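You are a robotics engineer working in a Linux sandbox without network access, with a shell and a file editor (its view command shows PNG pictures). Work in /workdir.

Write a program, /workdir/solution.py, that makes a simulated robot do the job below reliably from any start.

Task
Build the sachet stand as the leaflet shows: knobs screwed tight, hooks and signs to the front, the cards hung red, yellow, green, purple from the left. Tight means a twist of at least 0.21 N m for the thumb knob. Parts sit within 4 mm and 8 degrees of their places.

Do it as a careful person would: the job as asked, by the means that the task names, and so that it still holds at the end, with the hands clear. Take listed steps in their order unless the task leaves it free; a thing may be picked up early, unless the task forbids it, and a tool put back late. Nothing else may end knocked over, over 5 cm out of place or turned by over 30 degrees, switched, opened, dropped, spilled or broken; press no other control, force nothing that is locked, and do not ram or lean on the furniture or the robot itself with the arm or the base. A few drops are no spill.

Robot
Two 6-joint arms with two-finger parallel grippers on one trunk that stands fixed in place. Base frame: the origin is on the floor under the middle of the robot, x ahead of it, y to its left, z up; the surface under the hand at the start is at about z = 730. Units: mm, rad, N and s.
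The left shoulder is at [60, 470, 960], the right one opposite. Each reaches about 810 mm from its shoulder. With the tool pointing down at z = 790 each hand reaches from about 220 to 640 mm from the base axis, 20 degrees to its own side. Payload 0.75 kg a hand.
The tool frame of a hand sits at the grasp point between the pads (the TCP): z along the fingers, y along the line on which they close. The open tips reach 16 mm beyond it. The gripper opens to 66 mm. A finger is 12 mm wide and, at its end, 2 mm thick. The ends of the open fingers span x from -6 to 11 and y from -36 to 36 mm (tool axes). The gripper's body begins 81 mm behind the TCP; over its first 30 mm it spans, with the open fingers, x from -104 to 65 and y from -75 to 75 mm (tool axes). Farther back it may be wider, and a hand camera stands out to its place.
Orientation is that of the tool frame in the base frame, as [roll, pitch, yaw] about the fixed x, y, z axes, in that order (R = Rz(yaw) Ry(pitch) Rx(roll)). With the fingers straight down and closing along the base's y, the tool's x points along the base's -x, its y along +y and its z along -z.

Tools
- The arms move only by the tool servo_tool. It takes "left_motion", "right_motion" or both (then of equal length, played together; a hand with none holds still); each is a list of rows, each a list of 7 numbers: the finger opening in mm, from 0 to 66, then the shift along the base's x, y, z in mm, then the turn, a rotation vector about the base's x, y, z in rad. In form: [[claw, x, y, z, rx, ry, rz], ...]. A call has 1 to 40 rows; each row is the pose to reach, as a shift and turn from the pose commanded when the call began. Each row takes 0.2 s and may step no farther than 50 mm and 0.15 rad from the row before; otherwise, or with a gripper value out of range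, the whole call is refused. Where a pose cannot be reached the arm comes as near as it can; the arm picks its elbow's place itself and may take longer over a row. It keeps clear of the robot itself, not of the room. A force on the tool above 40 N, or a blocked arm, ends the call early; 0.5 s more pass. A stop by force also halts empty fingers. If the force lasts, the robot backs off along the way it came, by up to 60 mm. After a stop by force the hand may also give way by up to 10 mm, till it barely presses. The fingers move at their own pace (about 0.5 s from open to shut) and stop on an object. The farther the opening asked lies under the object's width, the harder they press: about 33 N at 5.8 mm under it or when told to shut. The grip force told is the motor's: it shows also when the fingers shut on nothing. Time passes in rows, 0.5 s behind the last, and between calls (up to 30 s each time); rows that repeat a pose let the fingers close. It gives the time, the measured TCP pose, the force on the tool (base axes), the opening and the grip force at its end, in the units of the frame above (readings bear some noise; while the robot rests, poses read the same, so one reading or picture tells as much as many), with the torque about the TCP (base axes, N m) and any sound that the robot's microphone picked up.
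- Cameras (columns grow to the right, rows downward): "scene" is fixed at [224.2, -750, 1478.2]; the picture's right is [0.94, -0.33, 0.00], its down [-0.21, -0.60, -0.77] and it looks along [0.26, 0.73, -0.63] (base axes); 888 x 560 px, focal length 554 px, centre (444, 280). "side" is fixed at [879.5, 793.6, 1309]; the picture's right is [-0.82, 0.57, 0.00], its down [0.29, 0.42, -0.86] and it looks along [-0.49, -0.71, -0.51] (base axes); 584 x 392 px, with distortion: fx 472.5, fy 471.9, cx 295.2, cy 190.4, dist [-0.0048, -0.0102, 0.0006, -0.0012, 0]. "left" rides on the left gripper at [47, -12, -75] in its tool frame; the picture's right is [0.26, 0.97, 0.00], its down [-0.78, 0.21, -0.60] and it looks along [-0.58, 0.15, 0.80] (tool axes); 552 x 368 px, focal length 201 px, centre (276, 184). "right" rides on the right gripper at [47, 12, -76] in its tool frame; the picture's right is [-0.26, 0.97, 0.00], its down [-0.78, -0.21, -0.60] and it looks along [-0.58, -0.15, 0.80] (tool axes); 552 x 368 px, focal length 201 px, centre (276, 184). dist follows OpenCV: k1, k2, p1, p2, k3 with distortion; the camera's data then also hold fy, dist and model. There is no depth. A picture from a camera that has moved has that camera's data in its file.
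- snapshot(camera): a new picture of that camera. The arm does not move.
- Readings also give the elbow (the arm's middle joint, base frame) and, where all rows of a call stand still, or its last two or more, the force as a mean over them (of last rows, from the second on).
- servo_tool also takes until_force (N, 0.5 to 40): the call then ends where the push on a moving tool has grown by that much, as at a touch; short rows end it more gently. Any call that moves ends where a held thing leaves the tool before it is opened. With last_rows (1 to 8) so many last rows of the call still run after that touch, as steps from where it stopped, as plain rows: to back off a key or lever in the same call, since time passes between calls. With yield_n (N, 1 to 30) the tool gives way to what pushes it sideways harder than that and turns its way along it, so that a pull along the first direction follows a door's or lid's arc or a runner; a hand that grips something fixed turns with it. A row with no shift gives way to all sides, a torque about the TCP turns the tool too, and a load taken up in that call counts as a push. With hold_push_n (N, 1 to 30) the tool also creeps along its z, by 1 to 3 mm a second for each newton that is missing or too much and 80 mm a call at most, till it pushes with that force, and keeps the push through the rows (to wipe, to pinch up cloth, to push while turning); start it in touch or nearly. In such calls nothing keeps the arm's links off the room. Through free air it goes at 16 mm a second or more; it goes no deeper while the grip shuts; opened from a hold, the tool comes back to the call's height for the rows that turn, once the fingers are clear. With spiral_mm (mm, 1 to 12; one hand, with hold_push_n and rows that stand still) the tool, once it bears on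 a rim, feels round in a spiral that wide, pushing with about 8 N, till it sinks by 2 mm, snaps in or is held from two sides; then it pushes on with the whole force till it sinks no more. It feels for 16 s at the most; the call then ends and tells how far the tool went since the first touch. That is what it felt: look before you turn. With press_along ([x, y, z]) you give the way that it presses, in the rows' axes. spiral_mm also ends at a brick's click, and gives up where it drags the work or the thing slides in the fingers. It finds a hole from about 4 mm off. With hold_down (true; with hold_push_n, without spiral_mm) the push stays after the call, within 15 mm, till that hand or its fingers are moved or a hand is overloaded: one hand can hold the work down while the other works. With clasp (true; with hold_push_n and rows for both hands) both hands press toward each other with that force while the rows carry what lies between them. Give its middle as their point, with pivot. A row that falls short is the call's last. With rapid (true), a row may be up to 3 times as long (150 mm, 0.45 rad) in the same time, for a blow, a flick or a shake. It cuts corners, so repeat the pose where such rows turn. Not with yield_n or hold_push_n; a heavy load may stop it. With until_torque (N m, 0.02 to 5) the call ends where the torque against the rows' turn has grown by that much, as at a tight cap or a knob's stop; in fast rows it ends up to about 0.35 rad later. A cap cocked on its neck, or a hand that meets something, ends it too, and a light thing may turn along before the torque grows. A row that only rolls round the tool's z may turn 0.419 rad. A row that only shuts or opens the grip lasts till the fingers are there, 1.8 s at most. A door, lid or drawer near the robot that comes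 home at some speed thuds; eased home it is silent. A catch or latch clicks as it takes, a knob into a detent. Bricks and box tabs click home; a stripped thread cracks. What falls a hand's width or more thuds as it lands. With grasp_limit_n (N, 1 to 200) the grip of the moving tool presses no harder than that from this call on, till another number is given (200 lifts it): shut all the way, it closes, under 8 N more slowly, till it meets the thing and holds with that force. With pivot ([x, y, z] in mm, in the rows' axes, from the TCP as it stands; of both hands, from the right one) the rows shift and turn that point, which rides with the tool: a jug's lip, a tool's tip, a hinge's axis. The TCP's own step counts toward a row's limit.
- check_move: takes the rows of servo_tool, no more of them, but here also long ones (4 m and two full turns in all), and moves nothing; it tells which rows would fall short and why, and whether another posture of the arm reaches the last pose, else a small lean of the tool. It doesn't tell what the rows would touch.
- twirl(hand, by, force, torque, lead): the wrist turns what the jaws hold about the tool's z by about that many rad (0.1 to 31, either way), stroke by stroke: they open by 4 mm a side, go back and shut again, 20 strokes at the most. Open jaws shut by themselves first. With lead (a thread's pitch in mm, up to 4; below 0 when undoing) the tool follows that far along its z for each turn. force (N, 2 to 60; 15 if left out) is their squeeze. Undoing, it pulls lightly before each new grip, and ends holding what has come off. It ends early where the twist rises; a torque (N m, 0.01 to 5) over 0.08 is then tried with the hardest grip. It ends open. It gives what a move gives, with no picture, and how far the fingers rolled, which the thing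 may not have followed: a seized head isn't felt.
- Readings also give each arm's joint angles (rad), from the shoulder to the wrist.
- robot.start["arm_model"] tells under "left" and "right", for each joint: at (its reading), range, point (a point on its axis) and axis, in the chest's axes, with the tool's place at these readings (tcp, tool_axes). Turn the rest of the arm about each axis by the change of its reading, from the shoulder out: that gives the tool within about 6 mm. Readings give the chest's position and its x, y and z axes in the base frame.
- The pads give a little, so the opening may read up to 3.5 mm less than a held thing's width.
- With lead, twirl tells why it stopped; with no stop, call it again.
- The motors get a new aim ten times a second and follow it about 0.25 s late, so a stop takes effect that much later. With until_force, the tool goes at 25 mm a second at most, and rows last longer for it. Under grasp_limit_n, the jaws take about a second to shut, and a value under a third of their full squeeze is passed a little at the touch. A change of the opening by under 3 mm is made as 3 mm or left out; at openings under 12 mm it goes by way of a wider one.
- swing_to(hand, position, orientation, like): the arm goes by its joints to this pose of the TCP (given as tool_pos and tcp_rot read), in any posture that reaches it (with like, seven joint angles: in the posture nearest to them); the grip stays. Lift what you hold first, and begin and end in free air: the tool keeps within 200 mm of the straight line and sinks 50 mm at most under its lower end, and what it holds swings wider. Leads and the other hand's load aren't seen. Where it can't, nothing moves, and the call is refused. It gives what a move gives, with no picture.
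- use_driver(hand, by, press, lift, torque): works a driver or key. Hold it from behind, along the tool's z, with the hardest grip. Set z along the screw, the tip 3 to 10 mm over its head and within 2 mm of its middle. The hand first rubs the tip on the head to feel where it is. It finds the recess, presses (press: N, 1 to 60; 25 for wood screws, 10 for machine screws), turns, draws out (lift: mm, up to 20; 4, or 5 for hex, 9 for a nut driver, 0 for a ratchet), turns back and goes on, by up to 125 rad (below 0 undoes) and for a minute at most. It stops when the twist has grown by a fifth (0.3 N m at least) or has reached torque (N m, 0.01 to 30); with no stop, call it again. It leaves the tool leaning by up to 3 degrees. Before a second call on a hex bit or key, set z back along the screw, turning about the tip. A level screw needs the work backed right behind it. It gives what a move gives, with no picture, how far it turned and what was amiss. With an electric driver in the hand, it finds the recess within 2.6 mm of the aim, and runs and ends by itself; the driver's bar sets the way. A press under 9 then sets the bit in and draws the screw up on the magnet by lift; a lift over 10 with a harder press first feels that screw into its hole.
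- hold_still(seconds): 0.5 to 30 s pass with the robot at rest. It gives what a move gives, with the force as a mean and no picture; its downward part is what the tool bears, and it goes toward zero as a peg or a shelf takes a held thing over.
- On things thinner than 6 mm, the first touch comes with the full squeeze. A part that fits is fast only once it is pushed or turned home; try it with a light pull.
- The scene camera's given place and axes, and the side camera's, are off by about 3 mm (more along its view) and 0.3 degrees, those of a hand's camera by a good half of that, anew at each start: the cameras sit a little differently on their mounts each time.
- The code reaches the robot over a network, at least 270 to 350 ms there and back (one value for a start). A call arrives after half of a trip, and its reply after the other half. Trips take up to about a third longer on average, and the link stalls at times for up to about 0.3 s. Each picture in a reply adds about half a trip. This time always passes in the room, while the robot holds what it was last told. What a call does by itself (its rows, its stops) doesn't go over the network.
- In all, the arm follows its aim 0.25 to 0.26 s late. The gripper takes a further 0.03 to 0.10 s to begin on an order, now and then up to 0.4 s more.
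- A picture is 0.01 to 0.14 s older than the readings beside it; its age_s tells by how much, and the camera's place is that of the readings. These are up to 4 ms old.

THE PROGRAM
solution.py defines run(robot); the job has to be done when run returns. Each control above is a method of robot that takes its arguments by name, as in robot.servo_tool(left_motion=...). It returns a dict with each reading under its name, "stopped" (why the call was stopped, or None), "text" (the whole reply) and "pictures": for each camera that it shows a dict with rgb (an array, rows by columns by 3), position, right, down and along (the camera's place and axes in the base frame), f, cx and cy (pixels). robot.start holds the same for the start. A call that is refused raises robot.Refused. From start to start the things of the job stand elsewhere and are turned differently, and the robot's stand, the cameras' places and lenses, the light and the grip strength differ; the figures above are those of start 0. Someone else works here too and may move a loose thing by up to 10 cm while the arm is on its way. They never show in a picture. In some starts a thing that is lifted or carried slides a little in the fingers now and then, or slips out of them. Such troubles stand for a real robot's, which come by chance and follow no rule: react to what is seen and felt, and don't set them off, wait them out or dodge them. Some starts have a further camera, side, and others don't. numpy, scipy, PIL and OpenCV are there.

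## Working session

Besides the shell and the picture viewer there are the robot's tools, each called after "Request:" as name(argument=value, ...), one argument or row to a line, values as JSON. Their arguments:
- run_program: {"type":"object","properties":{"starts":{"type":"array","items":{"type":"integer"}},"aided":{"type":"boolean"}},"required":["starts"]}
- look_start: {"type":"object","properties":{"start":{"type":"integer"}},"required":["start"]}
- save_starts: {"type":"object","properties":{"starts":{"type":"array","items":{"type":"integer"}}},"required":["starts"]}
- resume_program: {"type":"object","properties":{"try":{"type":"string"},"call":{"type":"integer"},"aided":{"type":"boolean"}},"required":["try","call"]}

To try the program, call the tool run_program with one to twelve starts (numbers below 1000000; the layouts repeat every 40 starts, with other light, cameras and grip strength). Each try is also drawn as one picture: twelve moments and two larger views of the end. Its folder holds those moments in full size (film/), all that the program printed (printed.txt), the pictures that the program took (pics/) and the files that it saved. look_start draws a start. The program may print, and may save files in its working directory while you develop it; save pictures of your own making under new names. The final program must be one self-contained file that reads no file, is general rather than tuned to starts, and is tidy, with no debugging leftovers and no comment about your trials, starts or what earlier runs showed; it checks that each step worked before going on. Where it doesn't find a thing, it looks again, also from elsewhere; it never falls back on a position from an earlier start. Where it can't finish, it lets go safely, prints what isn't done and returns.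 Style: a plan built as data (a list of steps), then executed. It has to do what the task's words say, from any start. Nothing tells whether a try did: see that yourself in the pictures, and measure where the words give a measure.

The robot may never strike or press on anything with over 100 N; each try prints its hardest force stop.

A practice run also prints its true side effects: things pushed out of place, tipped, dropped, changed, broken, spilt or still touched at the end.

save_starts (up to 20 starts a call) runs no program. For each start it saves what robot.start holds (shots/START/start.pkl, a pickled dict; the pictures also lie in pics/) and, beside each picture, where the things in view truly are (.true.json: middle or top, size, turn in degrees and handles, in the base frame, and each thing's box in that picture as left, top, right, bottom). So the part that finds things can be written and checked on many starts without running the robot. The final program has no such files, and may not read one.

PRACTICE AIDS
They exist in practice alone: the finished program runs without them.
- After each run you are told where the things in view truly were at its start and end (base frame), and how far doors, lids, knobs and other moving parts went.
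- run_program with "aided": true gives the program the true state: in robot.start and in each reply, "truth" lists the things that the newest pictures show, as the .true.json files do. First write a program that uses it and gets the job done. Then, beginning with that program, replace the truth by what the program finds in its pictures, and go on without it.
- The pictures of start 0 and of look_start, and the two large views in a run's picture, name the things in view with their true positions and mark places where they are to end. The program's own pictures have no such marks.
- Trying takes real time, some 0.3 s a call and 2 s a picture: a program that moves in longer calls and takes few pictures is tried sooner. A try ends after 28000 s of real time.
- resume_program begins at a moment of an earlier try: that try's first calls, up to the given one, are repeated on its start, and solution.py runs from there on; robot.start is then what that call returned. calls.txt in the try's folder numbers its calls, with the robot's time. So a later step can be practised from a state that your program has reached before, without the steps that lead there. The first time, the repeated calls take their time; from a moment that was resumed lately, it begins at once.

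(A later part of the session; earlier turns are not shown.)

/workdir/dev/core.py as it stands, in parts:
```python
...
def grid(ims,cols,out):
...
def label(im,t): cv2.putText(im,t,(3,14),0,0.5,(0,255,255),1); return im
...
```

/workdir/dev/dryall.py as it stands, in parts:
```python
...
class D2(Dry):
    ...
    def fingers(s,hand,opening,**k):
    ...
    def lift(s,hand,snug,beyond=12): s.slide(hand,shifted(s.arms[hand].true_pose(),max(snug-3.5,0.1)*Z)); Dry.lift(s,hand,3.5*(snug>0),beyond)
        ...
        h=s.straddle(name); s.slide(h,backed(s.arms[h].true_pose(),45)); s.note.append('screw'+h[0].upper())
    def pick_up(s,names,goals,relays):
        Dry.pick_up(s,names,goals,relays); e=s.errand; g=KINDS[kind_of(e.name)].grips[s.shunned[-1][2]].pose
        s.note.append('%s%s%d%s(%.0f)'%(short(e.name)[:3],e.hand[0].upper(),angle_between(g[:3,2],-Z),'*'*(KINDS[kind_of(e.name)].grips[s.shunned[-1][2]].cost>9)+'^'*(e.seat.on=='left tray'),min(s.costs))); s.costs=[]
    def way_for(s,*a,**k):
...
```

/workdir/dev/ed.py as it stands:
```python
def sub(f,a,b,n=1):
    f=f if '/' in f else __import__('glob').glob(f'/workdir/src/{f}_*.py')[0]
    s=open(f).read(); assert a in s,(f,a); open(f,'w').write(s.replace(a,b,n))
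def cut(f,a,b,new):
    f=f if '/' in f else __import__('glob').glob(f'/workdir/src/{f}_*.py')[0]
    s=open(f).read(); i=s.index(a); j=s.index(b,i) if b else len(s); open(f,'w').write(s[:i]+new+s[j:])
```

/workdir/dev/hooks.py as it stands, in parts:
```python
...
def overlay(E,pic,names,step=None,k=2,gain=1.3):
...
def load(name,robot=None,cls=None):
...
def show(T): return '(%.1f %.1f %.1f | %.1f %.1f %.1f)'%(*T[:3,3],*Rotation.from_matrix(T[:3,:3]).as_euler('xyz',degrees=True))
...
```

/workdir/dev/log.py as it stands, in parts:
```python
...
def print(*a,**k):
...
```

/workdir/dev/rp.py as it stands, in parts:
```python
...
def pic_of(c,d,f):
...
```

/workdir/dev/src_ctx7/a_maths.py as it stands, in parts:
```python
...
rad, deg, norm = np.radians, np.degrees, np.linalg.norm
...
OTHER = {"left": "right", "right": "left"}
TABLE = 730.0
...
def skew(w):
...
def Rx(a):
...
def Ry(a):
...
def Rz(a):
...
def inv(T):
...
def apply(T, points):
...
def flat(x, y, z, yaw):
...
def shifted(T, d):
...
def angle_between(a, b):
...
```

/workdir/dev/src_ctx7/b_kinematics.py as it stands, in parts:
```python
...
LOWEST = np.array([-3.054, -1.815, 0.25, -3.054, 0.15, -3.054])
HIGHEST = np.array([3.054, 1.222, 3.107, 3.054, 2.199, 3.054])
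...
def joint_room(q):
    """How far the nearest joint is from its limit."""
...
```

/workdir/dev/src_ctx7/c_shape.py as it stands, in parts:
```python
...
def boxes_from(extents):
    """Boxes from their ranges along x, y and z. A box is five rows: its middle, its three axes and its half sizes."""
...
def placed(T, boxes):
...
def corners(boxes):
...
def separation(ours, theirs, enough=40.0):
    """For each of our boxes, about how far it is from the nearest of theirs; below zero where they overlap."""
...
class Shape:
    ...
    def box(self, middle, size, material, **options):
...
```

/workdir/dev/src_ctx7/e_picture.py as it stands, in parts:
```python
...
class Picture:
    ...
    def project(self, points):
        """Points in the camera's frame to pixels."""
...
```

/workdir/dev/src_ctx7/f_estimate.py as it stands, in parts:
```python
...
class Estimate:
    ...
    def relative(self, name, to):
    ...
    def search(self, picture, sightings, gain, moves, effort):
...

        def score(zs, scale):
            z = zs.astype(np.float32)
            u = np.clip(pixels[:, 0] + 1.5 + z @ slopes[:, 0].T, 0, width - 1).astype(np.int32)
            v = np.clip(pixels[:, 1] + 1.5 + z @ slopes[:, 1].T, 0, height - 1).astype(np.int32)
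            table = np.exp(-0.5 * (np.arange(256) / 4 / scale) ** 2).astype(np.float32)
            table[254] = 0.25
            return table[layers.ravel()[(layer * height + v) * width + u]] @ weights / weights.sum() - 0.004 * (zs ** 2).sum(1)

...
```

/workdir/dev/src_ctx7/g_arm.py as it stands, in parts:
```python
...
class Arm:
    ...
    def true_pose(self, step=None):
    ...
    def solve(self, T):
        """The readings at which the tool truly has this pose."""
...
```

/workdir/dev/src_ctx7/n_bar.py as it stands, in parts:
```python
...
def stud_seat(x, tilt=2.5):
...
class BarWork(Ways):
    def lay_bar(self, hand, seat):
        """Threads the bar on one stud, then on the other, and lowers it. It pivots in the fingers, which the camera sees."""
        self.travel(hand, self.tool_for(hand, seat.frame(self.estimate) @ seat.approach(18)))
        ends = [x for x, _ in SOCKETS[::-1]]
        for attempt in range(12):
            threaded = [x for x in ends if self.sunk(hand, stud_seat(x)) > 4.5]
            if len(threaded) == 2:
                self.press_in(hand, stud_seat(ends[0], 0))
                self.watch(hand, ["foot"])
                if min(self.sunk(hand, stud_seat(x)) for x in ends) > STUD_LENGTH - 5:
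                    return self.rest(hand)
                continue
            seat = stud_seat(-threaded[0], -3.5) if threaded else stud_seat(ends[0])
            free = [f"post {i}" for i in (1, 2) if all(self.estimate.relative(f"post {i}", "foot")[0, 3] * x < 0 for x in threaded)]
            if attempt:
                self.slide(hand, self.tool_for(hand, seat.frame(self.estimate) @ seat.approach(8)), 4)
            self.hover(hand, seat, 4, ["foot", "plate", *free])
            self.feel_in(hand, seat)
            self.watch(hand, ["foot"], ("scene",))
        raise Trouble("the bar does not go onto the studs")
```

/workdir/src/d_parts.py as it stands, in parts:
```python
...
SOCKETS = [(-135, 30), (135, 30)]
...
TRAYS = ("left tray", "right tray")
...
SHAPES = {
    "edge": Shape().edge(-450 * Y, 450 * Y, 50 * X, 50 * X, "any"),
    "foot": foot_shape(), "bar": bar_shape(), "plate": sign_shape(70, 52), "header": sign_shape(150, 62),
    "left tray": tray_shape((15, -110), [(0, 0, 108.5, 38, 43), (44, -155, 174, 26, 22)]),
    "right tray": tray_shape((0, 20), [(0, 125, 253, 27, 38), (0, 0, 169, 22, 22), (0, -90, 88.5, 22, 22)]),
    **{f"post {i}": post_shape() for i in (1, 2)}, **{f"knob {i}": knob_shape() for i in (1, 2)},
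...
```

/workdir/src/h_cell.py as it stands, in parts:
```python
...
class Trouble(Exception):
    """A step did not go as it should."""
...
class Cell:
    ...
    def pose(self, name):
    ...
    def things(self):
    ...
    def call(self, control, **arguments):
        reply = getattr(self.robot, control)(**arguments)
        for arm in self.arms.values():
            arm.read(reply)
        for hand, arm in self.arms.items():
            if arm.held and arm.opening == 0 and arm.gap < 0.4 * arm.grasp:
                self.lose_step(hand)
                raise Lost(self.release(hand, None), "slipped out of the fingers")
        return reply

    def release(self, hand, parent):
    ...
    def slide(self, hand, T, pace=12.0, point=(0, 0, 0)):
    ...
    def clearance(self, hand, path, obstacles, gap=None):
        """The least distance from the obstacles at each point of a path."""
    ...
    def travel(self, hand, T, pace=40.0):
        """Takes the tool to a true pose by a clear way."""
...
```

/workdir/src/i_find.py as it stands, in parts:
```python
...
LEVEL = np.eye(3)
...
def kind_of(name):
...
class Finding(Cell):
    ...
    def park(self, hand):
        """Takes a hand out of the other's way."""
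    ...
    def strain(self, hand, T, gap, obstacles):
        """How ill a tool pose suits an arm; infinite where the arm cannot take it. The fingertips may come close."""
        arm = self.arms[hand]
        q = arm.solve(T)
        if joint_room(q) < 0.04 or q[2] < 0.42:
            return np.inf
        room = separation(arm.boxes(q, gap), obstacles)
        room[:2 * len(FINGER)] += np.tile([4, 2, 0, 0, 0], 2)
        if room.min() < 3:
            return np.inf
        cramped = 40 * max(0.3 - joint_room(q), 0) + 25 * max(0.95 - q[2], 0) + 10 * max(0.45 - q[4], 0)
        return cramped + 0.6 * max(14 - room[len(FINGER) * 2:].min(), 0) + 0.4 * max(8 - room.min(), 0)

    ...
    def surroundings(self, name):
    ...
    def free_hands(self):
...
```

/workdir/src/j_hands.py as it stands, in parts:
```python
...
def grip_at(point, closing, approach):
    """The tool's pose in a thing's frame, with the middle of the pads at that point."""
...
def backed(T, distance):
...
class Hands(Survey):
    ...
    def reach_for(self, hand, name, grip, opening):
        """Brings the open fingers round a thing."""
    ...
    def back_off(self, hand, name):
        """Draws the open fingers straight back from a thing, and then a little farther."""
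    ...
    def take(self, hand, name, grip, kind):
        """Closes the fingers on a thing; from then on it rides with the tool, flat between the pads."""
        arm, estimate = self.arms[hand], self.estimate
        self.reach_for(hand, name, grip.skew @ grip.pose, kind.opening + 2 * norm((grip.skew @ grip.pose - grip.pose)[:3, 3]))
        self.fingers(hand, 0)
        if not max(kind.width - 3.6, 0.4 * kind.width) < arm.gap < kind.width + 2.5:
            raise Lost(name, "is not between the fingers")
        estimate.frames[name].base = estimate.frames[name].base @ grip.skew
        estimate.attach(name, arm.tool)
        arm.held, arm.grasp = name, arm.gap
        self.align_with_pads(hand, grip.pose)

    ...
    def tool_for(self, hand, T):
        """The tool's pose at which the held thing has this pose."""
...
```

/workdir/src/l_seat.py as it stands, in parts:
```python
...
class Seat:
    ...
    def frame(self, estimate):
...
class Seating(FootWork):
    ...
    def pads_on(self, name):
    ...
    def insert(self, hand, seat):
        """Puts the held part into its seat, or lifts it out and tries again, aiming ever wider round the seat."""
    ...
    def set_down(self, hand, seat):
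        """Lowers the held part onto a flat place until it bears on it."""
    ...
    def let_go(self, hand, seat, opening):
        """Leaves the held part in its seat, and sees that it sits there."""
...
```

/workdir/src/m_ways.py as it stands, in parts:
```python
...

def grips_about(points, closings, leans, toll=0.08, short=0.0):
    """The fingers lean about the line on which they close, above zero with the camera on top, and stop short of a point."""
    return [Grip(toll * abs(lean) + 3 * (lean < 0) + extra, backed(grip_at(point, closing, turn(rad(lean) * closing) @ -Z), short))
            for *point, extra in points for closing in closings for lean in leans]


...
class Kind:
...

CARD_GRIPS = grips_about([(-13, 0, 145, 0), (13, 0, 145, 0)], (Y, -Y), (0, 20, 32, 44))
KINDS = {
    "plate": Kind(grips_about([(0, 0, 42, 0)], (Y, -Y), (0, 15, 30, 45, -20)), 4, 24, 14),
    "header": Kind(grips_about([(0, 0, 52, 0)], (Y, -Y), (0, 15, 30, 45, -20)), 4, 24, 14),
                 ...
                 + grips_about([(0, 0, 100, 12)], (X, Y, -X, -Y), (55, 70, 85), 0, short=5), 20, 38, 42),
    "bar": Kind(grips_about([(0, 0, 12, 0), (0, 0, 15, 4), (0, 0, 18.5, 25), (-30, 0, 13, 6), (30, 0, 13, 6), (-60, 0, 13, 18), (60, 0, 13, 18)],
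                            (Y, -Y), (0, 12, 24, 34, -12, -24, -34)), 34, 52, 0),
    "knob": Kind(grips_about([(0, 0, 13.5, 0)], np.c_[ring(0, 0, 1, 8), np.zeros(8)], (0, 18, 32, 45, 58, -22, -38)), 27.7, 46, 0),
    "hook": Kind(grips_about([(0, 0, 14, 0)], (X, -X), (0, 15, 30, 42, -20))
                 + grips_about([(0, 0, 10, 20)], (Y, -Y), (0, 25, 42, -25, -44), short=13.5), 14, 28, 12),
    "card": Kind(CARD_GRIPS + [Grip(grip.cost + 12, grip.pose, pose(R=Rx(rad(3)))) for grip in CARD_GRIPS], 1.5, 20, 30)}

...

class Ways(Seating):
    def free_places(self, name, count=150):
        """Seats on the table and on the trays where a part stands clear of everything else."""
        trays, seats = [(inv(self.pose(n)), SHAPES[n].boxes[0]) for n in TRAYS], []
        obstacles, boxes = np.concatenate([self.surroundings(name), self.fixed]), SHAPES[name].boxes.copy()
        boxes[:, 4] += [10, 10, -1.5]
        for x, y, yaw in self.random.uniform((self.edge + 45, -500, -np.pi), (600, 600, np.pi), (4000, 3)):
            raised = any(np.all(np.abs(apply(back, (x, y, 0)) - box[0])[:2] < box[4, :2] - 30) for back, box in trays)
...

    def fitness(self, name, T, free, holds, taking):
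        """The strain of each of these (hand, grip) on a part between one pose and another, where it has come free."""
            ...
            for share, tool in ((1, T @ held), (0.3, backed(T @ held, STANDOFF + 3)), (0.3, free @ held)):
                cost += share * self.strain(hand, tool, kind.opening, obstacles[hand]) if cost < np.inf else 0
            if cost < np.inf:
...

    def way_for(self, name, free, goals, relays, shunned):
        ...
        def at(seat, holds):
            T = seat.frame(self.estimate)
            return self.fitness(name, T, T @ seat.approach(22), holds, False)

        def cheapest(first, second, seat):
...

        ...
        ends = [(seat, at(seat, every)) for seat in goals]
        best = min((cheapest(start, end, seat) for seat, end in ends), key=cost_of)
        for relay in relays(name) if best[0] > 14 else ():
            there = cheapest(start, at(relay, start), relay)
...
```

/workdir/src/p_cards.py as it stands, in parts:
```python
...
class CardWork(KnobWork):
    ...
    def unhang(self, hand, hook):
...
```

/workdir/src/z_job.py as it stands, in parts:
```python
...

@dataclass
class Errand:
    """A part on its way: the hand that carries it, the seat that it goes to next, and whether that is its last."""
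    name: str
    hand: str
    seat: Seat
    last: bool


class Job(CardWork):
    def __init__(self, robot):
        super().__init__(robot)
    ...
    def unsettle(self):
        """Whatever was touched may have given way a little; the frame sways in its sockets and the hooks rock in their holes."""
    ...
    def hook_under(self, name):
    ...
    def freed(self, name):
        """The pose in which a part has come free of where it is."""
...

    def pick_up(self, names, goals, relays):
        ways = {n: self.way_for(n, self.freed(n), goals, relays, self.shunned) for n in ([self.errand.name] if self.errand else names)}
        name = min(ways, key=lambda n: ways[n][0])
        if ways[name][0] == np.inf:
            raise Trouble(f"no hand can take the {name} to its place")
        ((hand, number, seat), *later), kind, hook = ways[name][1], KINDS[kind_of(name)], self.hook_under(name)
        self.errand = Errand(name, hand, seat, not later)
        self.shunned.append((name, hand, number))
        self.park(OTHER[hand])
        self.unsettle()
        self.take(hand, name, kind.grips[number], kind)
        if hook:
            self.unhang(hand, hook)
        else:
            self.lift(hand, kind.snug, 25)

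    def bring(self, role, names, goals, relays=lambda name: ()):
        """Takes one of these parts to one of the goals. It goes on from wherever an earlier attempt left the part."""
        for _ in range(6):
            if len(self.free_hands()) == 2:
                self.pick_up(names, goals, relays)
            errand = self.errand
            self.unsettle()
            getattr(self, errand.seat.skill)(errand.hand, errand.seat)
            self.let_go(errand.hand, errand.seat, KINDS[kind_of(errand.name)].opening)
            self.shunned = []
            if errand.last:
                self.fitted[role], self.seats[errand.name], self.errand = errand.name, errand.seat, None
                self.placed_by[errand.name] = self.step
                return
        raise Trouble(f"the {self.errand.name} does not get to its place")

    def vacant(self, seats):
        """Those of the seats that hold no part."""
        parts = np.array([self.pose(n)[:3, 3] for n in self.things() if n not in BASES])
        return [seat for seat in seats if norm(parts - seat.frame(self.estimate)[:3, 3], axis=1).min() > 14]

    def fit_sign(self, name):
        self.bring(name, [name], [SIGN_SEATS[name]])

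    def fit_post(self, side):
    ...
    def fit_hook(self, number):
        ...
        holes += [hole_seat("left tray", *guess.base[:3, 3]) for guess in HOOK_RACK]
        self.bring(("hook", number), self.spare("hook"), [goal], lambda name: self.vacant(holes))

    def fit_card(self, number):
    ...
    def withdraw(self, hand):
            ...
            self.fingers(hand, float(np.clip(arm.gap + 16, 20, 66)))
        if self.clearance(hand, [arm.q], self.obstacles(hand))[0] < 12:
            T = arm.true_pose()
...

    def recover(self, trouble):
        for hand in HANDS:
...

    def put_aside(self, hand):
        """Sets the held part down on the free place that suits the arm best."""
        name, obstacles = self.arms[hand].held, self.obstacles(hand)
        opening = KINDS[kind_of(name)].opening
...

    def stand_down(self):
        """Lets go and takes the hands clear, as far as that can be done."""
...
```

```bash
cd /workdir/dev; cat > t1.py <<'E'
from ed import *
sub('f','''        def score(zs, scale):
            z = zs.astype(np.float32)
''','''        def score(zs, scale):
            if len(zs) > 1500:
                return np.concatenate([score(half, scale) for half in np.array_split(zs, 2)])
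            z = zs.astype(np.float32)
''')
cut('m','@dataclass\nclass Grip','def grips_about','''@dataclass
class Grip:
    """The tool's pose on a part. Taking the part may tip it by the skew. A rough grip only serves to move it to a free place."""
    cost: float
    pose: np.ndarray
    skew: np.ndarray = field(default_factory=pose)
    wider: float = 0.0
    rough: bool = False


''')
cut('m','CARD_GRIPS =','    "plate": Kind','''def skewed(grips, degrees, toll, **options):
    return [replace(grip, cost=grip.cost + toll, skew=pose(R=Rx(rad(angle))), **options) for grip in grips for angle in degrees]


CARD_GRIPS = grips_about([(-13, 0, 145, 0), (13, 0, 145, 0)], (Y, -Y), (0, 20, 32, 44))
BAR_GRIPS = grips_about([(0, 0, 12, 0), (0, 0, 15, 4), (0, 0, 18.5, 25), (-30, 0, 13, 14), (30, 0, 13, 14)], (Y, -Y), (0, 12, 24, 34, -12, -24, -34))
ROUGH_BAR_GRIPS = skewed(grips_about([(x, 0, 16, abs(x) / 5) for x in (-60, 0, 60)], (Y, -Y), (0, 24, 34, -24, -34)), (0, -12, 12), 12, rough=True)
LYING_HOOK_GRIPS = [Grip(5 + 0.1 * abs(lean), grip_at((6 * side, 0, 3), closing, Rz(rad(lean)) @ X * -side), wider=16, rough=True)
                    for side in (1, -1) for closing in (Z, -Z) for lean in (0, 18, -18, 35, -35)]
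KINDS = {
''')
cut('m','    "bar": Kind','    "knob": Kind','''    "bar": Kind(BAR_GRIPS + ROUGH_BAR_GRIPS, 34, 52, 0),
''')
sub('m','''(0, 25, 42, -25, -44), short=13.5), 14, 28, 12),''','''(0, 25, 42, -25, -44), short=13.5) + LYING_HOOK_GRIPS, 14, 28, 12),''')
sub('m','''CARD_GRIPS + [Grip(grip.cost + 12, grip.pose, pose(R=Rx(rad(3)))) for grip in CARD_GRIPS]''','''CARD_GRIPS + skewed(CARD_GRIPS, [3], 12)''')
cut('m','class Ways(','    def fitness','''class Spot(Seat):
    """A free place, where a part lies as it happens to."""

    def approach(self, height, *_):
        return pose(height * self.place[2, :3])


class Ways(Seating):
    def free_places(self, name, attitude=LEVEL, count=150):
        """Seats on the table and on the trays where a part lies clear of everything else."""
        trays, seats = [(inv(self.pose(n)), SHAPES[n].boxes[0]) for n in TRAYS], []
        obstacles = np.concatenate([self.surroundings(name), self.fixed])
        boxes = boxes_from([np.percentile(corners(SHAPES[name].boxes).reshape(-1, 3) @ attitude.T, (0, 100), axis=0).T])
        bottom = boxes[0, 0, 2] - boxes[0, 4, 2]
        boxes[:, 4] += [10, 10, -1.5]
        for x, y, yaw in self.random.uniform((self.edge + 45, -500, -np.pi), (600, 600, np.pi), (4000, 3)):
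            raised = any(np.all(np.abs(apply(back, (x, y, 0)) - box[0])[:2] < box[4, :2] - 30) for back, box in trays)
            T = flat(x, y, TABLE + 8 * raised - bottom, yaw)
            if len(seats) < count and separation(placed(T, boxes), obstacles, 1).min() > 0:
                place = inv(self.pose("left tray")) @ T @ pose(R=attitude)
                seats.append(Spot("left tray", place, 0, toll=8, play=(3, 5, 3, 3), skill="set_down"))
        return seats

''')
sub('m','self.strain(hand, tool, kind.opening, obstacles[hand])','self.strain(hand, tool, kind.opening + grip.wider, obstacles[hand])')
sub('m','''            T = seat.frame(self.estimate)
            return self.fitness(name, T, T @ seat.approach(22), holds, False)
''','''            T, holds = seat.frame(self.estimate), [hold for hold in holds if isinstance(seat, Spot) or not grips[hold[1]].rough]
            return self.fitness(name, T, T @ seat.approach(22), holds, False)
''')
sub('j','''        self.reach_for(hand, name, grip.skew @ grip.pose, kind.opening + 2 * norm((grip.skew @ grip.pose - grip.pose)[:3, 3]))
        self.fingers(hand, 0)
        if not max(kind.width - 3.6, 0.4 * kind.width) < arm.gap < kind.width + 2.5:''','''        aside = abs((inv(grip.pose) @ grip.skew @ grip.pose)[1, 3])
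        self.reach_for(hand, name, grip.skew @ grip.pose, kind.opening + grip.wider + 2 * aside)
        if not max(kind.width - 3.6, 0.4 * kind.width) < self.fingers(hand, 0) - grip.wider < kind.width + 2.5 + grip.rough:''')
sub('z','''    """A part on its way: the hand that carries it, the seat that it goes to next, and whether that is its last."""
    name: str
    hand: str
    seat: Seat
    last: bool
''','''    """A part on its way: the hand and the grip that carry it, and the seat that it goes to next."""
    name: str
    hand: str
    grip: int
    seat: Seat
    tries: int = 0
''')
cut('z','    def pick_up(','    def vacant(','''    def pick_up(self, names, goals, relays):
        """Takes the part that has the easiest way. If none has a way to a goal, any other seat may offer a better grip."""
        names = [self.errand.name] if self.errand else names
        for ends in (goals, None):
            ways = {n: self.way_for(n, self.freed(n), ends or [s for s in relays(n) if s.depth], relays, self.shunned) for n in names}
            name = min(ways, key=lambda n: ways[n][0])
            if ways[name][0] < np.inf:
                break
        else:
            raise Trouble(f"no hand can take the {name} to its place")
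        (hand, number, seat), kind, hook = ways[name][1][0], KINDS[kind_of(name)], self.hook_under(name)
        self.errand = Errand(name, hand, number, seat)
        self.shunned.append((name, hand, number))
        self.park(OTHER[hand])
        self.unsettle()
        self.take(hand, name, kind.grips[number], kind)
        if hook:
            self.unhang(hand, hook)
        else:
            self.lift(hand, kind.snug, 25)

    def handiest(self, hand, seats):
        """The seat that suits the arm best with the part as it is held, if any does."""
        arm, obstacles = self.arms[hand], self.obstacles(hand, [OTHER[hand]])
        strains = [sum(self.strain(hand, self.tool_for(hand, seat.frame(self.estimate) @ seat.approach(height)), arm.gap + 16, obstacles)
                       for height in (10, 24)) for seat in seats]
        return seats[int(np.argmin(strains))] if min(strains, default=np.inf) < np.inf else None

    def bring(self, role, names, goals, relays=lambda name: []):
        """Takes one of these parts to one of the goals. It goes on from wherever an earlier attempt left the part.

        A part that will not go into its seat is left somewhere else, to be taken with another grip.
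        """
        for _ in range(6):
            if len(self.free_hands()) == 2:
                self.pick_up(names, goals, relays)
            errand = self.errand
            errand.tries += 1
            if errand.tries > 2:
                errand.seat, errand.tries = self.handiest(errand.hand, relays(errand.name)) or errand.seat, 1
                self.shunned += [(errand.name, errand.hand, errand.grip)] * 2
            self.unsettle()
            getattr(self, errand.seat.skill)(errand.hand, errand.seat)
            kind = KINDS[kind_of(errand.name)]
            self.let_go(errand.hand, errand.seat, kind.opening + kind.grips[errand.grip].wider)
            if any(errand.seat.on == goal.on and np.allclose(errand.seat.place, goal.place) for goal in goals):
                self.fitted[role], self.seats[errand.name], self.errand = errand.name, errand.seat, None
                self.placed_by[errand.name], self.shunned = self.step, []
                return
        raise Trouble(f"the {self.errand.name} does not get to its place")

''')
sub('m','best = min((cheapest(start, end, seat) for seat, end in ends), key=cost_of)\n        for relay in relays(name) if best[0] > 14 else ():','best = min((cheapest(start, end, seat) for seat, end in ends), key=cost_of, default=(np.inf, []))\n        for relay in relays(name) if ends and best[0] > 14 else ():')
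sub('z','''lambda name: self.vacant(holes))
''','''lambda name: self.vacant(holes) + self.side_places(name))

    def side_places(self, name):
        """Other places for a hook that lies on its side."""
        rise = self.pose(name)[2, 0]
        return self.free_places(name, Ry(-np.sign(rise) * np.pi / 2)) if abs(rise) > 0.7 else []
''')
cut('z','        if self.clearance(hand, [arm.q], self.obstacles(hand))[0] < 12:','    def recover','''        for _ in range(3 if arm.held == "bar" else 1):
            if self.clearance(hand, [arm.q], self.obstacles(hand))[0] > 12:
                return
            if not arm.held:
                self.slide(hand, backed(arm.true_pose(), 40))
            elif kind_of(arm.held) == "card":
                self.slide(hand, shifted(arm.true_pose(), -45 * self.pose(arm.held)[:3, 1]))
            else:
                self.lift(hand, KINDS[kind_of(arm.held)].snug)

''')
cut('z','        name, obstacles = self.arms[hand].held, self.obstacles(hand)','        self.release(hand, None)','''        name = self.arms[hand].held
        seat = self.handiest(hand, self.free_places(name))
        if seat:
            self.set_down(hand, seat)
        self.fingers(hand, min(self.arms[hand].gap + 16, 66))
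''')
E
python3 t1.py; cat dryall.py | cut -c1-220
```

```text
exec(open('/workdir/dev/dry.py').read())
import sys,time
WIT='-w' in sys.argv; VERB[0]='-vv' in sys.argv
class D2(Dry):
    def verify(s,*a): return []
    def inspect(s): pass
    def urge(s,hand,path,*a): s.follow(hand,path if s.arms[hand].held else path[:-1])
    def watch(s,*a,**k): return []
    def hang(s,hand,seat):
        s.travel(hand,s.on_wire(hand,seat.on,WIRE[2,1]-28)); s.call_witness(hand,seat); s.slide(hand,s.on_wire(hand,seat.on,HANG_Y,1.5))
    def roll_call(s,*a): pass
    def snap(s,camera): return s.picture(camera,s.robot.start['pictures'][camera])
    def call_witness(s,hand,seat):
        if WIT: t=time.time(); Dry.call_witness(s,hand,seat); s.note.append('w%.1f'%(time.time()-t) if s.witness else 'NOW')
    def settle(s,*a,**k): return 0
    def fingers(s,hand,opening,**k):
        a=s.arms[hand]; a.opening=opening; a.gap=opening if opening else (KINDS[kind_of(s.errand.name)].width if s.errand else 31); return a.gap
    def insert(s,hand,seat):
        s.travel(hand,s.tool_for(hand,seat.frame(s.estimate)@seat.approach(20))); s.call_witness(hand,seat); s.slide(hand,s.tool_for(hand,seat.frame(s.estimate)))
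    lay_bar=insert
    def lift(s,hand,snug,beyond=12): s.slide(hand,shifted(s.arms[hand].true_pose(),max(snug-3.5,0.1)*Z)); Dry.lift(s,hand,3.5*(snug>0),beyond)
    def screw(s,name):
        h=s.straddle(name); s.slide(h,backed(s.arms[h].true_pose(),45)); s.note.append('screw'+h[0].upper())
    def pick_up(s,names,goals,relays):
        Dry.pick_up(s,names,goals,relays); e=s.errand; g=KINDS[kind_of(e.name)].grips[s.shunned[-1][2]].pose
        s.note.append('%s%s%d%s(%.0f)'%(short(e.name)[:3],e.hand[0].upper(),angle_between(g[:3,2],-Z),'*'*(KINDS[kind_of(e.name)].grips[s.shunned[-1][2]].cost>9)+'^'*(e.seat.on=='left tray'),min(s.costs))); s.costs=[]
    def way_for(s,*a,**k):
        r=Dry.way_for(s,*a,**k); s.costs.append(r[0]); return r
def true_loose(c):
    E=c.estimate; L=c.pose('left tray')
    for k in ('plate','header'): pass
def go(n,first=3):
    c=dry(n,D2); c.note=[]; c.costs=[]; t=time.time(); fails=[]
    for st_ in PLAN[first:-2]:
        try: st_.action(c,*st_.arguments)
        except Trouble as e:
            fails.append(f'{st_.title}: {e}'); 
            er=c.errand; c.errand=None
            for h,a in c.arms.items():
                if a.held: c.release(h,None)
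                a.q=a.solve(leaning((260,-400*SIDE[h],1060)))
            if st_.action==Job.fit_bar:
                c.estimate.put('bar','foot',pose((0,30,208)),np.zeros(6)); c.fitted['bar']='bar'
            elif st_.action not in (Job.fit_sign,Job.fit_card,Job.tighten): break
        if st_.action==Job.bring_foot: c.note.append('foot(%.0f,%.0f,%.0f)'%(*c.foot_state()[:2],deg(c.foot_state()[2])))
    print(n,'%.0fs'%(time.time()-t),' '.join(c.note) if '-v' in sys.argv else c.note[0],'FAIL' if fails else '',fails or '',flush=True); return c
if __name__=='__main__':
    for n in [int(a) for a in sys.argv[1:] if a.isdigit()]: go(n)
```

```bash
cd /workdir/dev; cat > t1.py <<'E'
from ed import *
cut('z','        if seat:\n            self.set_down','    def stand_down','''        if seat:
            self.set_down(hand, seat)
            self.fingers(hand, min(self.arms[hand].gap + 16, 66))
            self.release(hand, None)
            self.back_off(hand, name)

''')
sub('./dryall.py','(KINDS[kind_of(s.errand.name)].width if','(KINDS[kind_of(s.errand.name)].width+KINDS[kind_of(s.errand.name)].grips[s.errand.grip].wider if')
E
python3 t1.py; cat > t2.py <<'E'
from rp import *
for s,tag,f,a in ((62,'s14',Job.fit_hook,0),(69,'s14',Job.fit_hook,0),(49,'s14',Job.fit_hook,0),(44,'s06',Job.fit_bar,None),(45,'s06',Job.fit_bar,None)):
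    c=load('../runs/044_start%d/%s.pkl'%(s,tag)); t=time.time()
    class Stop(Exception): pass
    def park(h): raise Stop()
    c.park=park; wf=c.way_for
    def w(name,*k):
        r=wf(name,*k); print(s,name,show(c.pose(name)),round(r[0],1),[(h,n,x.on,type(x).__name__,x.frame(c.estimate)[:3,3].round()) for h,n,x in r[1]],'%.0fs'%(time.time()-t)); return r
    c.way_for=w
    try: f(c,*([a] if a is not None else []))
    except (Stop,Trouble) as e: print(repr(e))
E
python3 t2.py | cut -c1-250
```

```text
62 hook 4 (462.3 246.8 740.6 | -174.3 77.0 75.1) inf [] 0s
62 hook 4 (462.3 246.8 740.6 | -174.3 77.0 75.1) inf [] 1s
Trouble('no hand can take the hook 4 to its place')
69 hook 1 (316.3 371.1 745.9 | -77.1 -79.4 171.9) inf [] 1s
69 hook 1 (316.3 371.1 745.9 | -77.1 -79.4 171.9) 51.0 [('left', 27, 'left tray', 'Spot', array([585., 564., 737.])), ('left', 12, 'left tray', 'Seat', array([361., 389., 752.]))] 2s
Stop()
49 hook 1 (457.5 270.3 749.7 | 18.0 0.7 88.1) 14.6 [('left', 0, 'left tray', 'Seat', array([436., 153., 752.])), ('left', 3, 'bar', 'Seat', array([355., -14., 951.]))] 0s
Stop()
44 bar (636.7 270.1 734.3 | -14.8 -0.0 -89.0) inf [] 0s
44 bar (636.7 270.1 734.3 | -14.8 -0.0 -89.0) inf [] 1s
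Trouble('no hand can take the bar to its place')
45 bar (493.0 277.2 737.8 | 0.1 -0.0 76.1) inf [] 12s
45 bar (493.0 277.2 737.8 | 0.1 -0.0 76.1) inf [] 12s
Trouble('no hand can take the bar to its place')
```

```bash
cd /workdir/dev; cat > t2.py <<'E'
from rp import *
def why(c,h,T,gap,obs):
    a=c.arms[h]; q=a.solve(T)
    if joint_room(q)<.04 or q[2]<.42: return 'J%d(%.2f,q2 %.2f)'%(np.argmin(np.minimum(q-LOWEST,HIGHEST-q)),joint_room(q),q[2])
    B=a.boxes(q,gap); room=separation(B,obs); room[:10]+=np.tile([4,2,0,0,0],2); i=room.argmin()
    j=int(np.argmin([separation(B[i:i+1],obs[k:k+1])[0] for k in range(len(obs))]))
    return 'ok' if room.min()>=3 else 'b%d:%.0f@%s'%(i,room.min(),obs[j,0].round())
if __name__=='__main__':
  for s,tag,name,sel in ((62,'s14','hook 4',range(20,40)),(44,'s06','bar',range(70,160)),(45,'s06','bar',[])):
    c=load('../runs/044_start%d/%s.pkl'%(s,tag)); K=KINDS[kind_of(name)]; obs=c.obstacles('left',[name,'right']); print(s,show(c.pose('left tray')))
    for i in sel:
        g=K.grips[i]; T=c.pose(name)@g.skew@g.pose; w=why(c,'left',T,K.opening+g.wider,obs)
        if T[2,2]<-.3 and (s==62 or 'J2' not in w and c.arms['left'].solve(T)[2]>.42): print(i,'tilt %.0f'%angle_between(T[:3,2],-Z),w,why(c,'left',backed(T,30),K.opening+g.wider,obs),why(c,'left',c.freed(name)@g.skew@g.pose,K.opening+g.wider,obs))
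  G=stud_seat(135); T=G.frame(c.estimate); obs=c.obstacles('right',['bar','left']); print(show(T))
  for i in range(70): 
    g=K.grips[i]; w=[why(c,'right',U,52,obs) for U in (T@g.pose,backed(T@g.pose,30),T@G.approach(22)@g.pose)]
    if w[0]=='ok' or i<14: print(i,*w)
E
python3 t2.py | cut -c1-150
```

```text
62 (622.3 386.8 729.8 | 0.1 0.1 -93.5)
30 tilt 13 b10:-3@[403. 150. 839.] b10:-8@[403. 150. 839.] b10:-3@[403. 150. 839.]
31 tilt 21 b10:-3@[403. 150. 839.] b10:-7@[403. 150. 839.] b10:-3@[403. 150. 839.]
32 tilt 23 b0:-1@[465. 352. 745.] ok ok
33 tilt 36 b1:-2@[465. 352. 745.] ok ok
34 tilt 38 J1(-0.03,q2 0.63) J1(-0.21,q2 0.18) J1(0.01,q2 0.65)
35 tilt 13 b10:-3@[403. 150. 839.] b10:-4@[403. 150. 839.] b10:-2@[403. 150. 839.]
36 tilt 21 b10:-3@[403. 150. 839.] b10:-9@[403. 150. 839.] b10:-3@[403. 150. 839.]
37 tilt 23 b5:-1@[465. 352. 745.] ok ok
38 tilt 36 b6:-1@[465. 352. 745.] ok ok
39 tilt 38 J1(-0.07,q2 0.56) J1(-0.23,q2 0.15) J1(-0.02,q2 0.59)
44 (584.9 170.9 730.0 | 0.1 -0.0 -88.9)
81 tilt 24 J1(0.03,q2 0.65) ok ok
84 tilt 34 J1(0.03,q2 0.69) ok ok
90 tilt 24 J1(0.04,q2 0.66) ok ok
93 tilt 34 J1(0.02,q2 0.70) ok J1(0.04,q2 0.70)
111 tilt 24 J1(-0.05,q2 0.48) J1(0.01,q2 0.51) J1(-0.04,q2 0.48)
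114 tilt 34 J1(-0.02,q2 0.59) J1(0.04,q2 0.63) J1(-0.01,q2 0.60)
120 tilt 24 J1(-0.04,q2 0.50) J1(0.02,q2 0.53) J1(-0.03,q2 0.50)
123 tilt 34 J1(-0.02,q2 0.60) J1(0.04,q2 0.64) J1(-0.01,q2 0.61)
45 (544.3 179.0 730.0 | 0.0 0.0 -97.0)
(342.5 -160.0 938.0 | 0.0 0.0 -92.1)
0 ok ok ok
1 ok ok ok
2 ok ok ok
3 ok ok ok
4 ok ok ok
5 ok ok ok
6 ok ok ok
7 ok ok ok
8 ok ok ok
9 ok ok ok
10 ok ok ok
11 ok ok ok
12 ok ok ok
13 ok ok ok
14 ok ok ok
15 ok ok ok
16 ok ok ok
17 ok ok ok
18 ok ok ok
19 ok ok ok
20 ok ok ok
21 ok ok ok
22 ok ok ok
23 ok ok ok
24 ok ok ok
25 ok ok ok
26 ok ok ok
27 ok ok ok
28 ok ok ok
29 ok ok ok
30 ok ok ok
31 ok ok ok
32 ok ok ok
33 ok ok ok
34 ok ok ok
35 ok ok ok
36 ok ok ok
37 ok ok ok
38 ok ok ok
39 ok ok ok
40 ok ok ok
41 ok ok ok
42 ok ok ok
43 ok ok ok
44 ok ok ok
45 ok ok ok
46 ok ok ok
47 ok ok ok
48 ok ok ok
49 ok ok ok
50 ok ok ok
51 ok ok ok
52 ok ok ok
53 ok ok ok
54 ok ok ok
55 ok ok ok
56 ok ok ok
57 ok ok ok
58 ok ok ok
59 ok ok ok
60 ok ok ok
61 ok ok ok
62 ok ok ok
63 ok ok ok
64 ok ok ok
65 ok ok ok
66 ok ok ok
67 ok ok ok
68 ok ok ok
69 ok ok ok
```

```bash
cd /workdir; python3 - <<'E'
import sys; sys.path.insert(0,'dev')
import os; os.chdir('dev')
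from rp import *
d='../runs/044_start62'; c=load(d+'/s14.pkl'); print(show(c.estimate.relative('hook 4','left tray')), show(c.pose('foot')))
ims=[]
for f in sorted(glob.glob(d+'/o/*_left.pkl'),key=os.path.getmtime):
    x=load(f)
    if 'hook 4' in x.things():
        e=inv(x.pose('left')); p=apply(e@x.pose('hook 4'),(0,-15,5))
        if 60<p[2]<190 and abs(p[0])<1.1*p[2] and abs(p[1])<.7*p[2]:
            pic=pic_of(x,d,f); u,v=(pic.project(p)*4).astype(int); im=np.pad(overlay(x.estimate,pic,['hook 4'],k=4),((300,300),(300,300),(0,0))); ims.append((p[2],label(im[v+100:v+500,u+100:u+500].copy(),f[-13:-4])))
print(len(ims)); grid([i for _,i in ims[::max(1,len(ims)//3)]][:3],3,'../v/a.png')
E
```

```text
(149.5 -151.1 11.2 | -174.0 77.1 168.9) (368.9 14.7 730.1 | -0.2 -0.0 -91.3)
18
```

View /workdir/v/a.png

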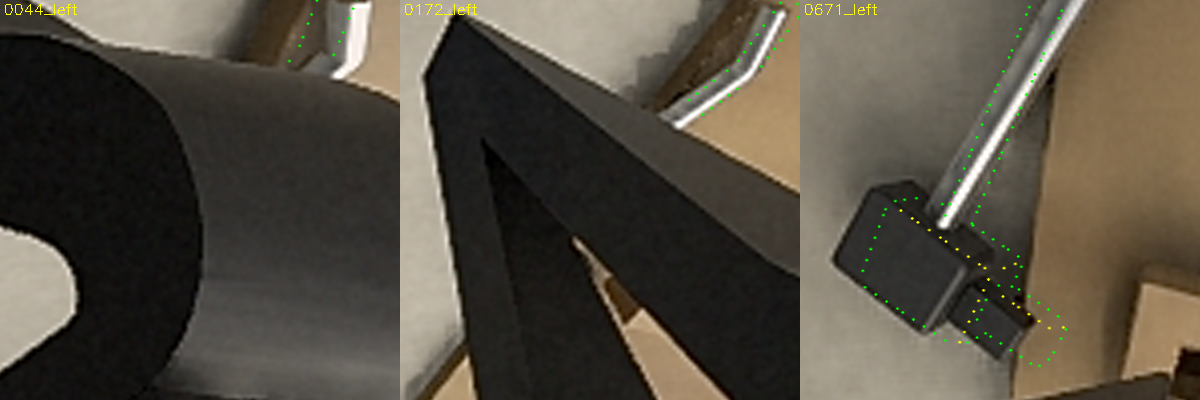

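```bash
cd /workdir/dev; cat > t1.py <<'E'
from ed import *
cut('m','BAR_GRIPS = grips','KINDS = {','''BAR_GRIPS = grips_about([(0, 0, 12, 0), (0, 0, 15, 4), (0, 0, 18.5, 25), (-30, 0, 13, 10), (30, 0, 13, 10), (-60, 0, 13, 28), (60, 0, 13, 28)],
                        (Y, -Y), (0, 12, 24, 34, -12, -24, -34))
BAR_GRIPS += skewed(grips_about([(x, 0, 16, abs(x) / 6) for x in (-85, -45, 0, 45, 85)], (Y, -Y), (0, 24, 34, -24, -34)), (-13, 13), 14, rough=True)
HOOK_GRIPS = grips_about([(0, 0, 14, 0)], (X, -X), (0, 15, 30, 42, -20)) + grips_about([(0, 0, 10, 20)], (Y, -Y), (0, 25, 42, -25, -44), short=13.5)
HOOK_GRIPS += [replace(grip, rough=True) for grip in grips_about([(0, 0, 10, 14)], (Y, -Y), (66, 90, -66, -90), 0, short=13.5)]
HOOK_GRIPS += [Grip(height + 0.1 * abs(lean), grip_at((height * side, 0, 3), closing, Rz(rad(lean)) @ X * -side), wider=16, rough=True)
               for side, height, closing, lean in product((1, -1), (6, 9), (Z, -Z), (0, 18, -18, 35, -35))]
''')
sub('m','Kind(BAR_GRIPS + ROUGH_BAR_GRIPS,','Kind(BAR_GRIPS,')
cut('m','    "hook": Kind','    "card": Kind','''    "hook": Kind(HOOK_GRIPS, 14, 28, 12),
''')
sub('i','if joint_room(q) < 0.04 or q[2] < 0.42:','if joint_room(q) < 0.02 or q[2] < 0.42:')
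sub('i','cramped = 40 * max(0.3 - joint_room(q), 0)','cramped = 40 * max(0.3 - joint_room(q), 0) + 300 * max(0.06 - joint_room(q), 0)')
sub('n','''        ends = [x for x, _ in SOCKETS[::-1]]
''','''        ends = sorted((x for x, _ in SOCKETS), key=lambda x: abs(self.pads_on("bar")[0, 3] + 15 - x))
''')
sub('n','"""Threads the bar on one stud, then','"""Threads the bar on the nearer stud, then')
sub('n','''        self.travel(hand, self.tool_for(hand, seat.frame(self.estimate) @ seat.approach(18)))
        ends = sorted((x for x, _ in SOCKETS), key=lambda x: abs(self.pads_on("bar")[0, 3] + 15 - x))
''','''        ends = sorted((x for x, _ in SOCKETS), key=lambda x: abs(self.pads_on("bar")[0, 3] + 15 - x))
        self.travel(hand, self.tool_for(hand, seat.frame(self.estimate) @ stud_seat(ends[0]).approach(18)))
''')
E
python3 t1.py; cat > t2.py <<'E'
from rp import *
for s,tag,f,a in ((62,'s14',Job.fit_hook,0),(69,'s14',Job.fit_hook,0),(44,'s06',Job.fit_bar,None),(45,'s06',Job.fit_bar,None)):
    c=load('../runs/044_start%d/%s.pkl'%(s,tag)); t=time.time()
    class Stop(Exception): pass
    def park(h): raise Stop()
    c.park=park; wf=c.way_for
    def w(name,*k):
        r=wf(name,*k); print(s,name,show(c.pose(name)),round(r[0],1),[(h,n,x.on,type(x).__name__,x.frame(c.estimate)[:3,3].round()) for h,n,x in r[1]],'%.0fs'%(time.time()-t)); return r
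    c.way_for=w
    try: f(c,*([a] if a is not None else []))
    except (Stop,Trouble) as e: print(repr(e))
E
python3 t2.py | cut -c1-250
```

```text
62 hook 4 (462.3 246.8 740.6 | -174.3 77.0 75.1) inf [] 0s
62 hook 4 (462.3 246.8 740.6 | -174.3 77.0 75.1) inf [] 1s
Trouble('no hand can take the hook 4 to its place')
69 hook 1 (316.3 371.1 745.9 | -77.1 -79.4 171.9) inf [] 3s
69 hook 1 (316.3 371.1 745.9 | -77.1 -79.4 171.9) 52.0 [('left', 35, 'left tray', 'Spot', array([585., 564., 737.])), ('left', 12, 'left tray', 'Seat', array([361., 389., 752.]))] 6s
Stop()
44 bar (636.7 270.1 734.3 | -14.8 -0.0 -89.0) inf [] 3s
44 bar (636.7 270.1 734.3 | -14.8 -0.0 -89.0) inf [] 3s
Trouble('no hand can take the bar to its place')
45 bar (493.0 277.2 737.8 | 0.1 -0.0 76.1) 40.1 [('left', 80, 'foot', 'Studs', array([ 343., -160.,  938.]))] 18s
Stop()
```

```bash
cd /workdir/dev; cat > why2.py <<'E'
from rp import *
def why(c,h,T,gap,obs):
    a=c.arms[h]; q=a.solve(T)
    if joint_room(q)<.02 or q[2]<.42: return 'J%d(%.2f,q2 %.2f)'%(np.argmin(np.minimum(q-LOWEST,HIGHEST-q)),joint_room(q),q[2])
    B=a.boxes(q,gap); room=separation(B,obs); room[:10]+=np.tile([4,2,0,0,0],2); i=room.argmin()
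    j=int(np.argmin([separation(B[i:i+1],obs[k:k+1])[0] for k in range(len(obs))]))
    return 'ok' if room.min()>=3 else 'b%d:%.0f@%s'%(i,room.min(),obs[j,0].round())
E
cat > t2.py <<'E'
from why2 import *
for s,tag,name,sel in ((62,'s14','hook 4',range(10,68)),(44,'s06','bar',range(98,198))):
    c=load('../runs/044_start%d/%s.pkl'%(s,tag)); K=KINDS[kind_of(name)]; obs=c.obstacles('left',[name,'right'])
    for i in sel:
        g=K.grips[i]; T=c.pose(name)@g.skew@g.pose; w=why(c,'left',T,K.opening+g.wider,obs)
        if T[2,2]<-.6 and 'J' not in w: print(i,'tilt %.0f'%angle_between(T[:3,2],-Z),w,why(c,'left',backed(T,30),K.opening+g.wider,obs),why(c,'left',c.freed(name)@g.skew@g.pose,K.opening+g.wider,obs))
    st=c.fitness(name,c.pose(name),c.freed(name),[('left',i) for i in range(len(K.grips))],True); print({k[1]:round(v) for k,v in st.items()})
print(len(c.free_places('bar')),[s.frame(c.estimate)[:2,3].round().tolist() for s in c.free_places('bar')[:12]])
E
python3 t2.py | cut -c1-200
```

```text
22 tilt 37 b14:-45@[397.  13. 945.] b14:-42@[397.  13. 945.] b14:-45@[397.  13. 945.]
23 tilt 13 b12:-13@[403. 150. 839.] b13:-14@[401. 147. 964.] b12:-12@[403. 150. 839.]
24 tilt 37 b14:-46@[397.  13. 945.] b13:-45@[397.  13. 945.] b14:-43@[401. 147. 964.]
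25 tilt 13 b13:-2@[401. 147. 964.] b11:-6@[403. 150. 839.] b11:0@[403. 150. 839.]
48 tilt 13 b10:-3@[403. 150. 839.] b10:-8@[403. 150. 839.] b10:-3@[403. 150. 839.]
49 tilt 21 b10:-3@[403. 150. 839.] b10:-7@[403. 150. 839.] b10:-3@[403. 150. 839.]
50 tilt 23 b0:-1@[465. 352. 745.] ok ok
51 tilt 36 b1:-2@[465. 352. 745.] ok ok
53 tilt 13 b10:-3@[403. 150. 839.] b10:-4@[403. 150. 839.] b10:-2@[403. 150. 839.]
54 tilt 21 b10:-3@[403. 150. 839.] b10:-9@[403. 150. 839.] b10:-3@[403. 150. 839.]
55 tilt 23 b5:-1@[465. 352. 745.] ok ok
56 tilt 36 b6:-1@[465. 352. 745.] ok ok
58 tilt 13 b10:-4@[403. 150. 839.] b10:-9@[403. 150. 839.] b10:-3@[403. 150. 839.]
59 tilt 21 b10:-4@[403. 150. 839.] b10:-8@[403. 150. 839.] b10:-3@[403. 150. 839.]
60 tilt 23 b0:0@[465. 352. 745.] ok ok
61 tilt 36 b1:1@[465. 352. 745.] ok ok
63 tilt 13 b10:-3@[403. 150. 839.] b10:-4@[403. 150. 839.] b10:-2@[403. 150. 839.]
64 tilt 21 b10:-4@[403. 150. 839.] b10:-9@[403. 150. 839.] b10:-3@[403. 150. 839.]
65 tilt 23 b5:-0@[465. 352. 745.] ok ok
66 tilt 36 b5:2@[465. 352. 745.] ok ok
{}
105 tilt 24 ok ok ok
107 tilt 34 ok ok ok
109 tilt 2 ok ok ok
111 tilt 24 ok ok ok
113 tilt 34 ok ok ok
125 tilt 24 ok ok ok
127 tilt 34 ok ok ok
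131 tilt 24 ok ok ok
133 tilt 34 ok ok ok
{105: 22, 107: 26, 109: 47, 111: 22, 113: 29, 125: 31, 127: 32, 131: 30, 133: 33}
150 [[572.0, 476.0], [533.0, -144.0], [575.0, 483.0], [569.0, -147.0], [565.0, -144.0], [581.0, 358.0], [482.0, 439.0], [481.0, 437.0], [374.0, 428.0], [485.0, 443.0], [361.0, 471.0], [566.0, -192.0]]
```

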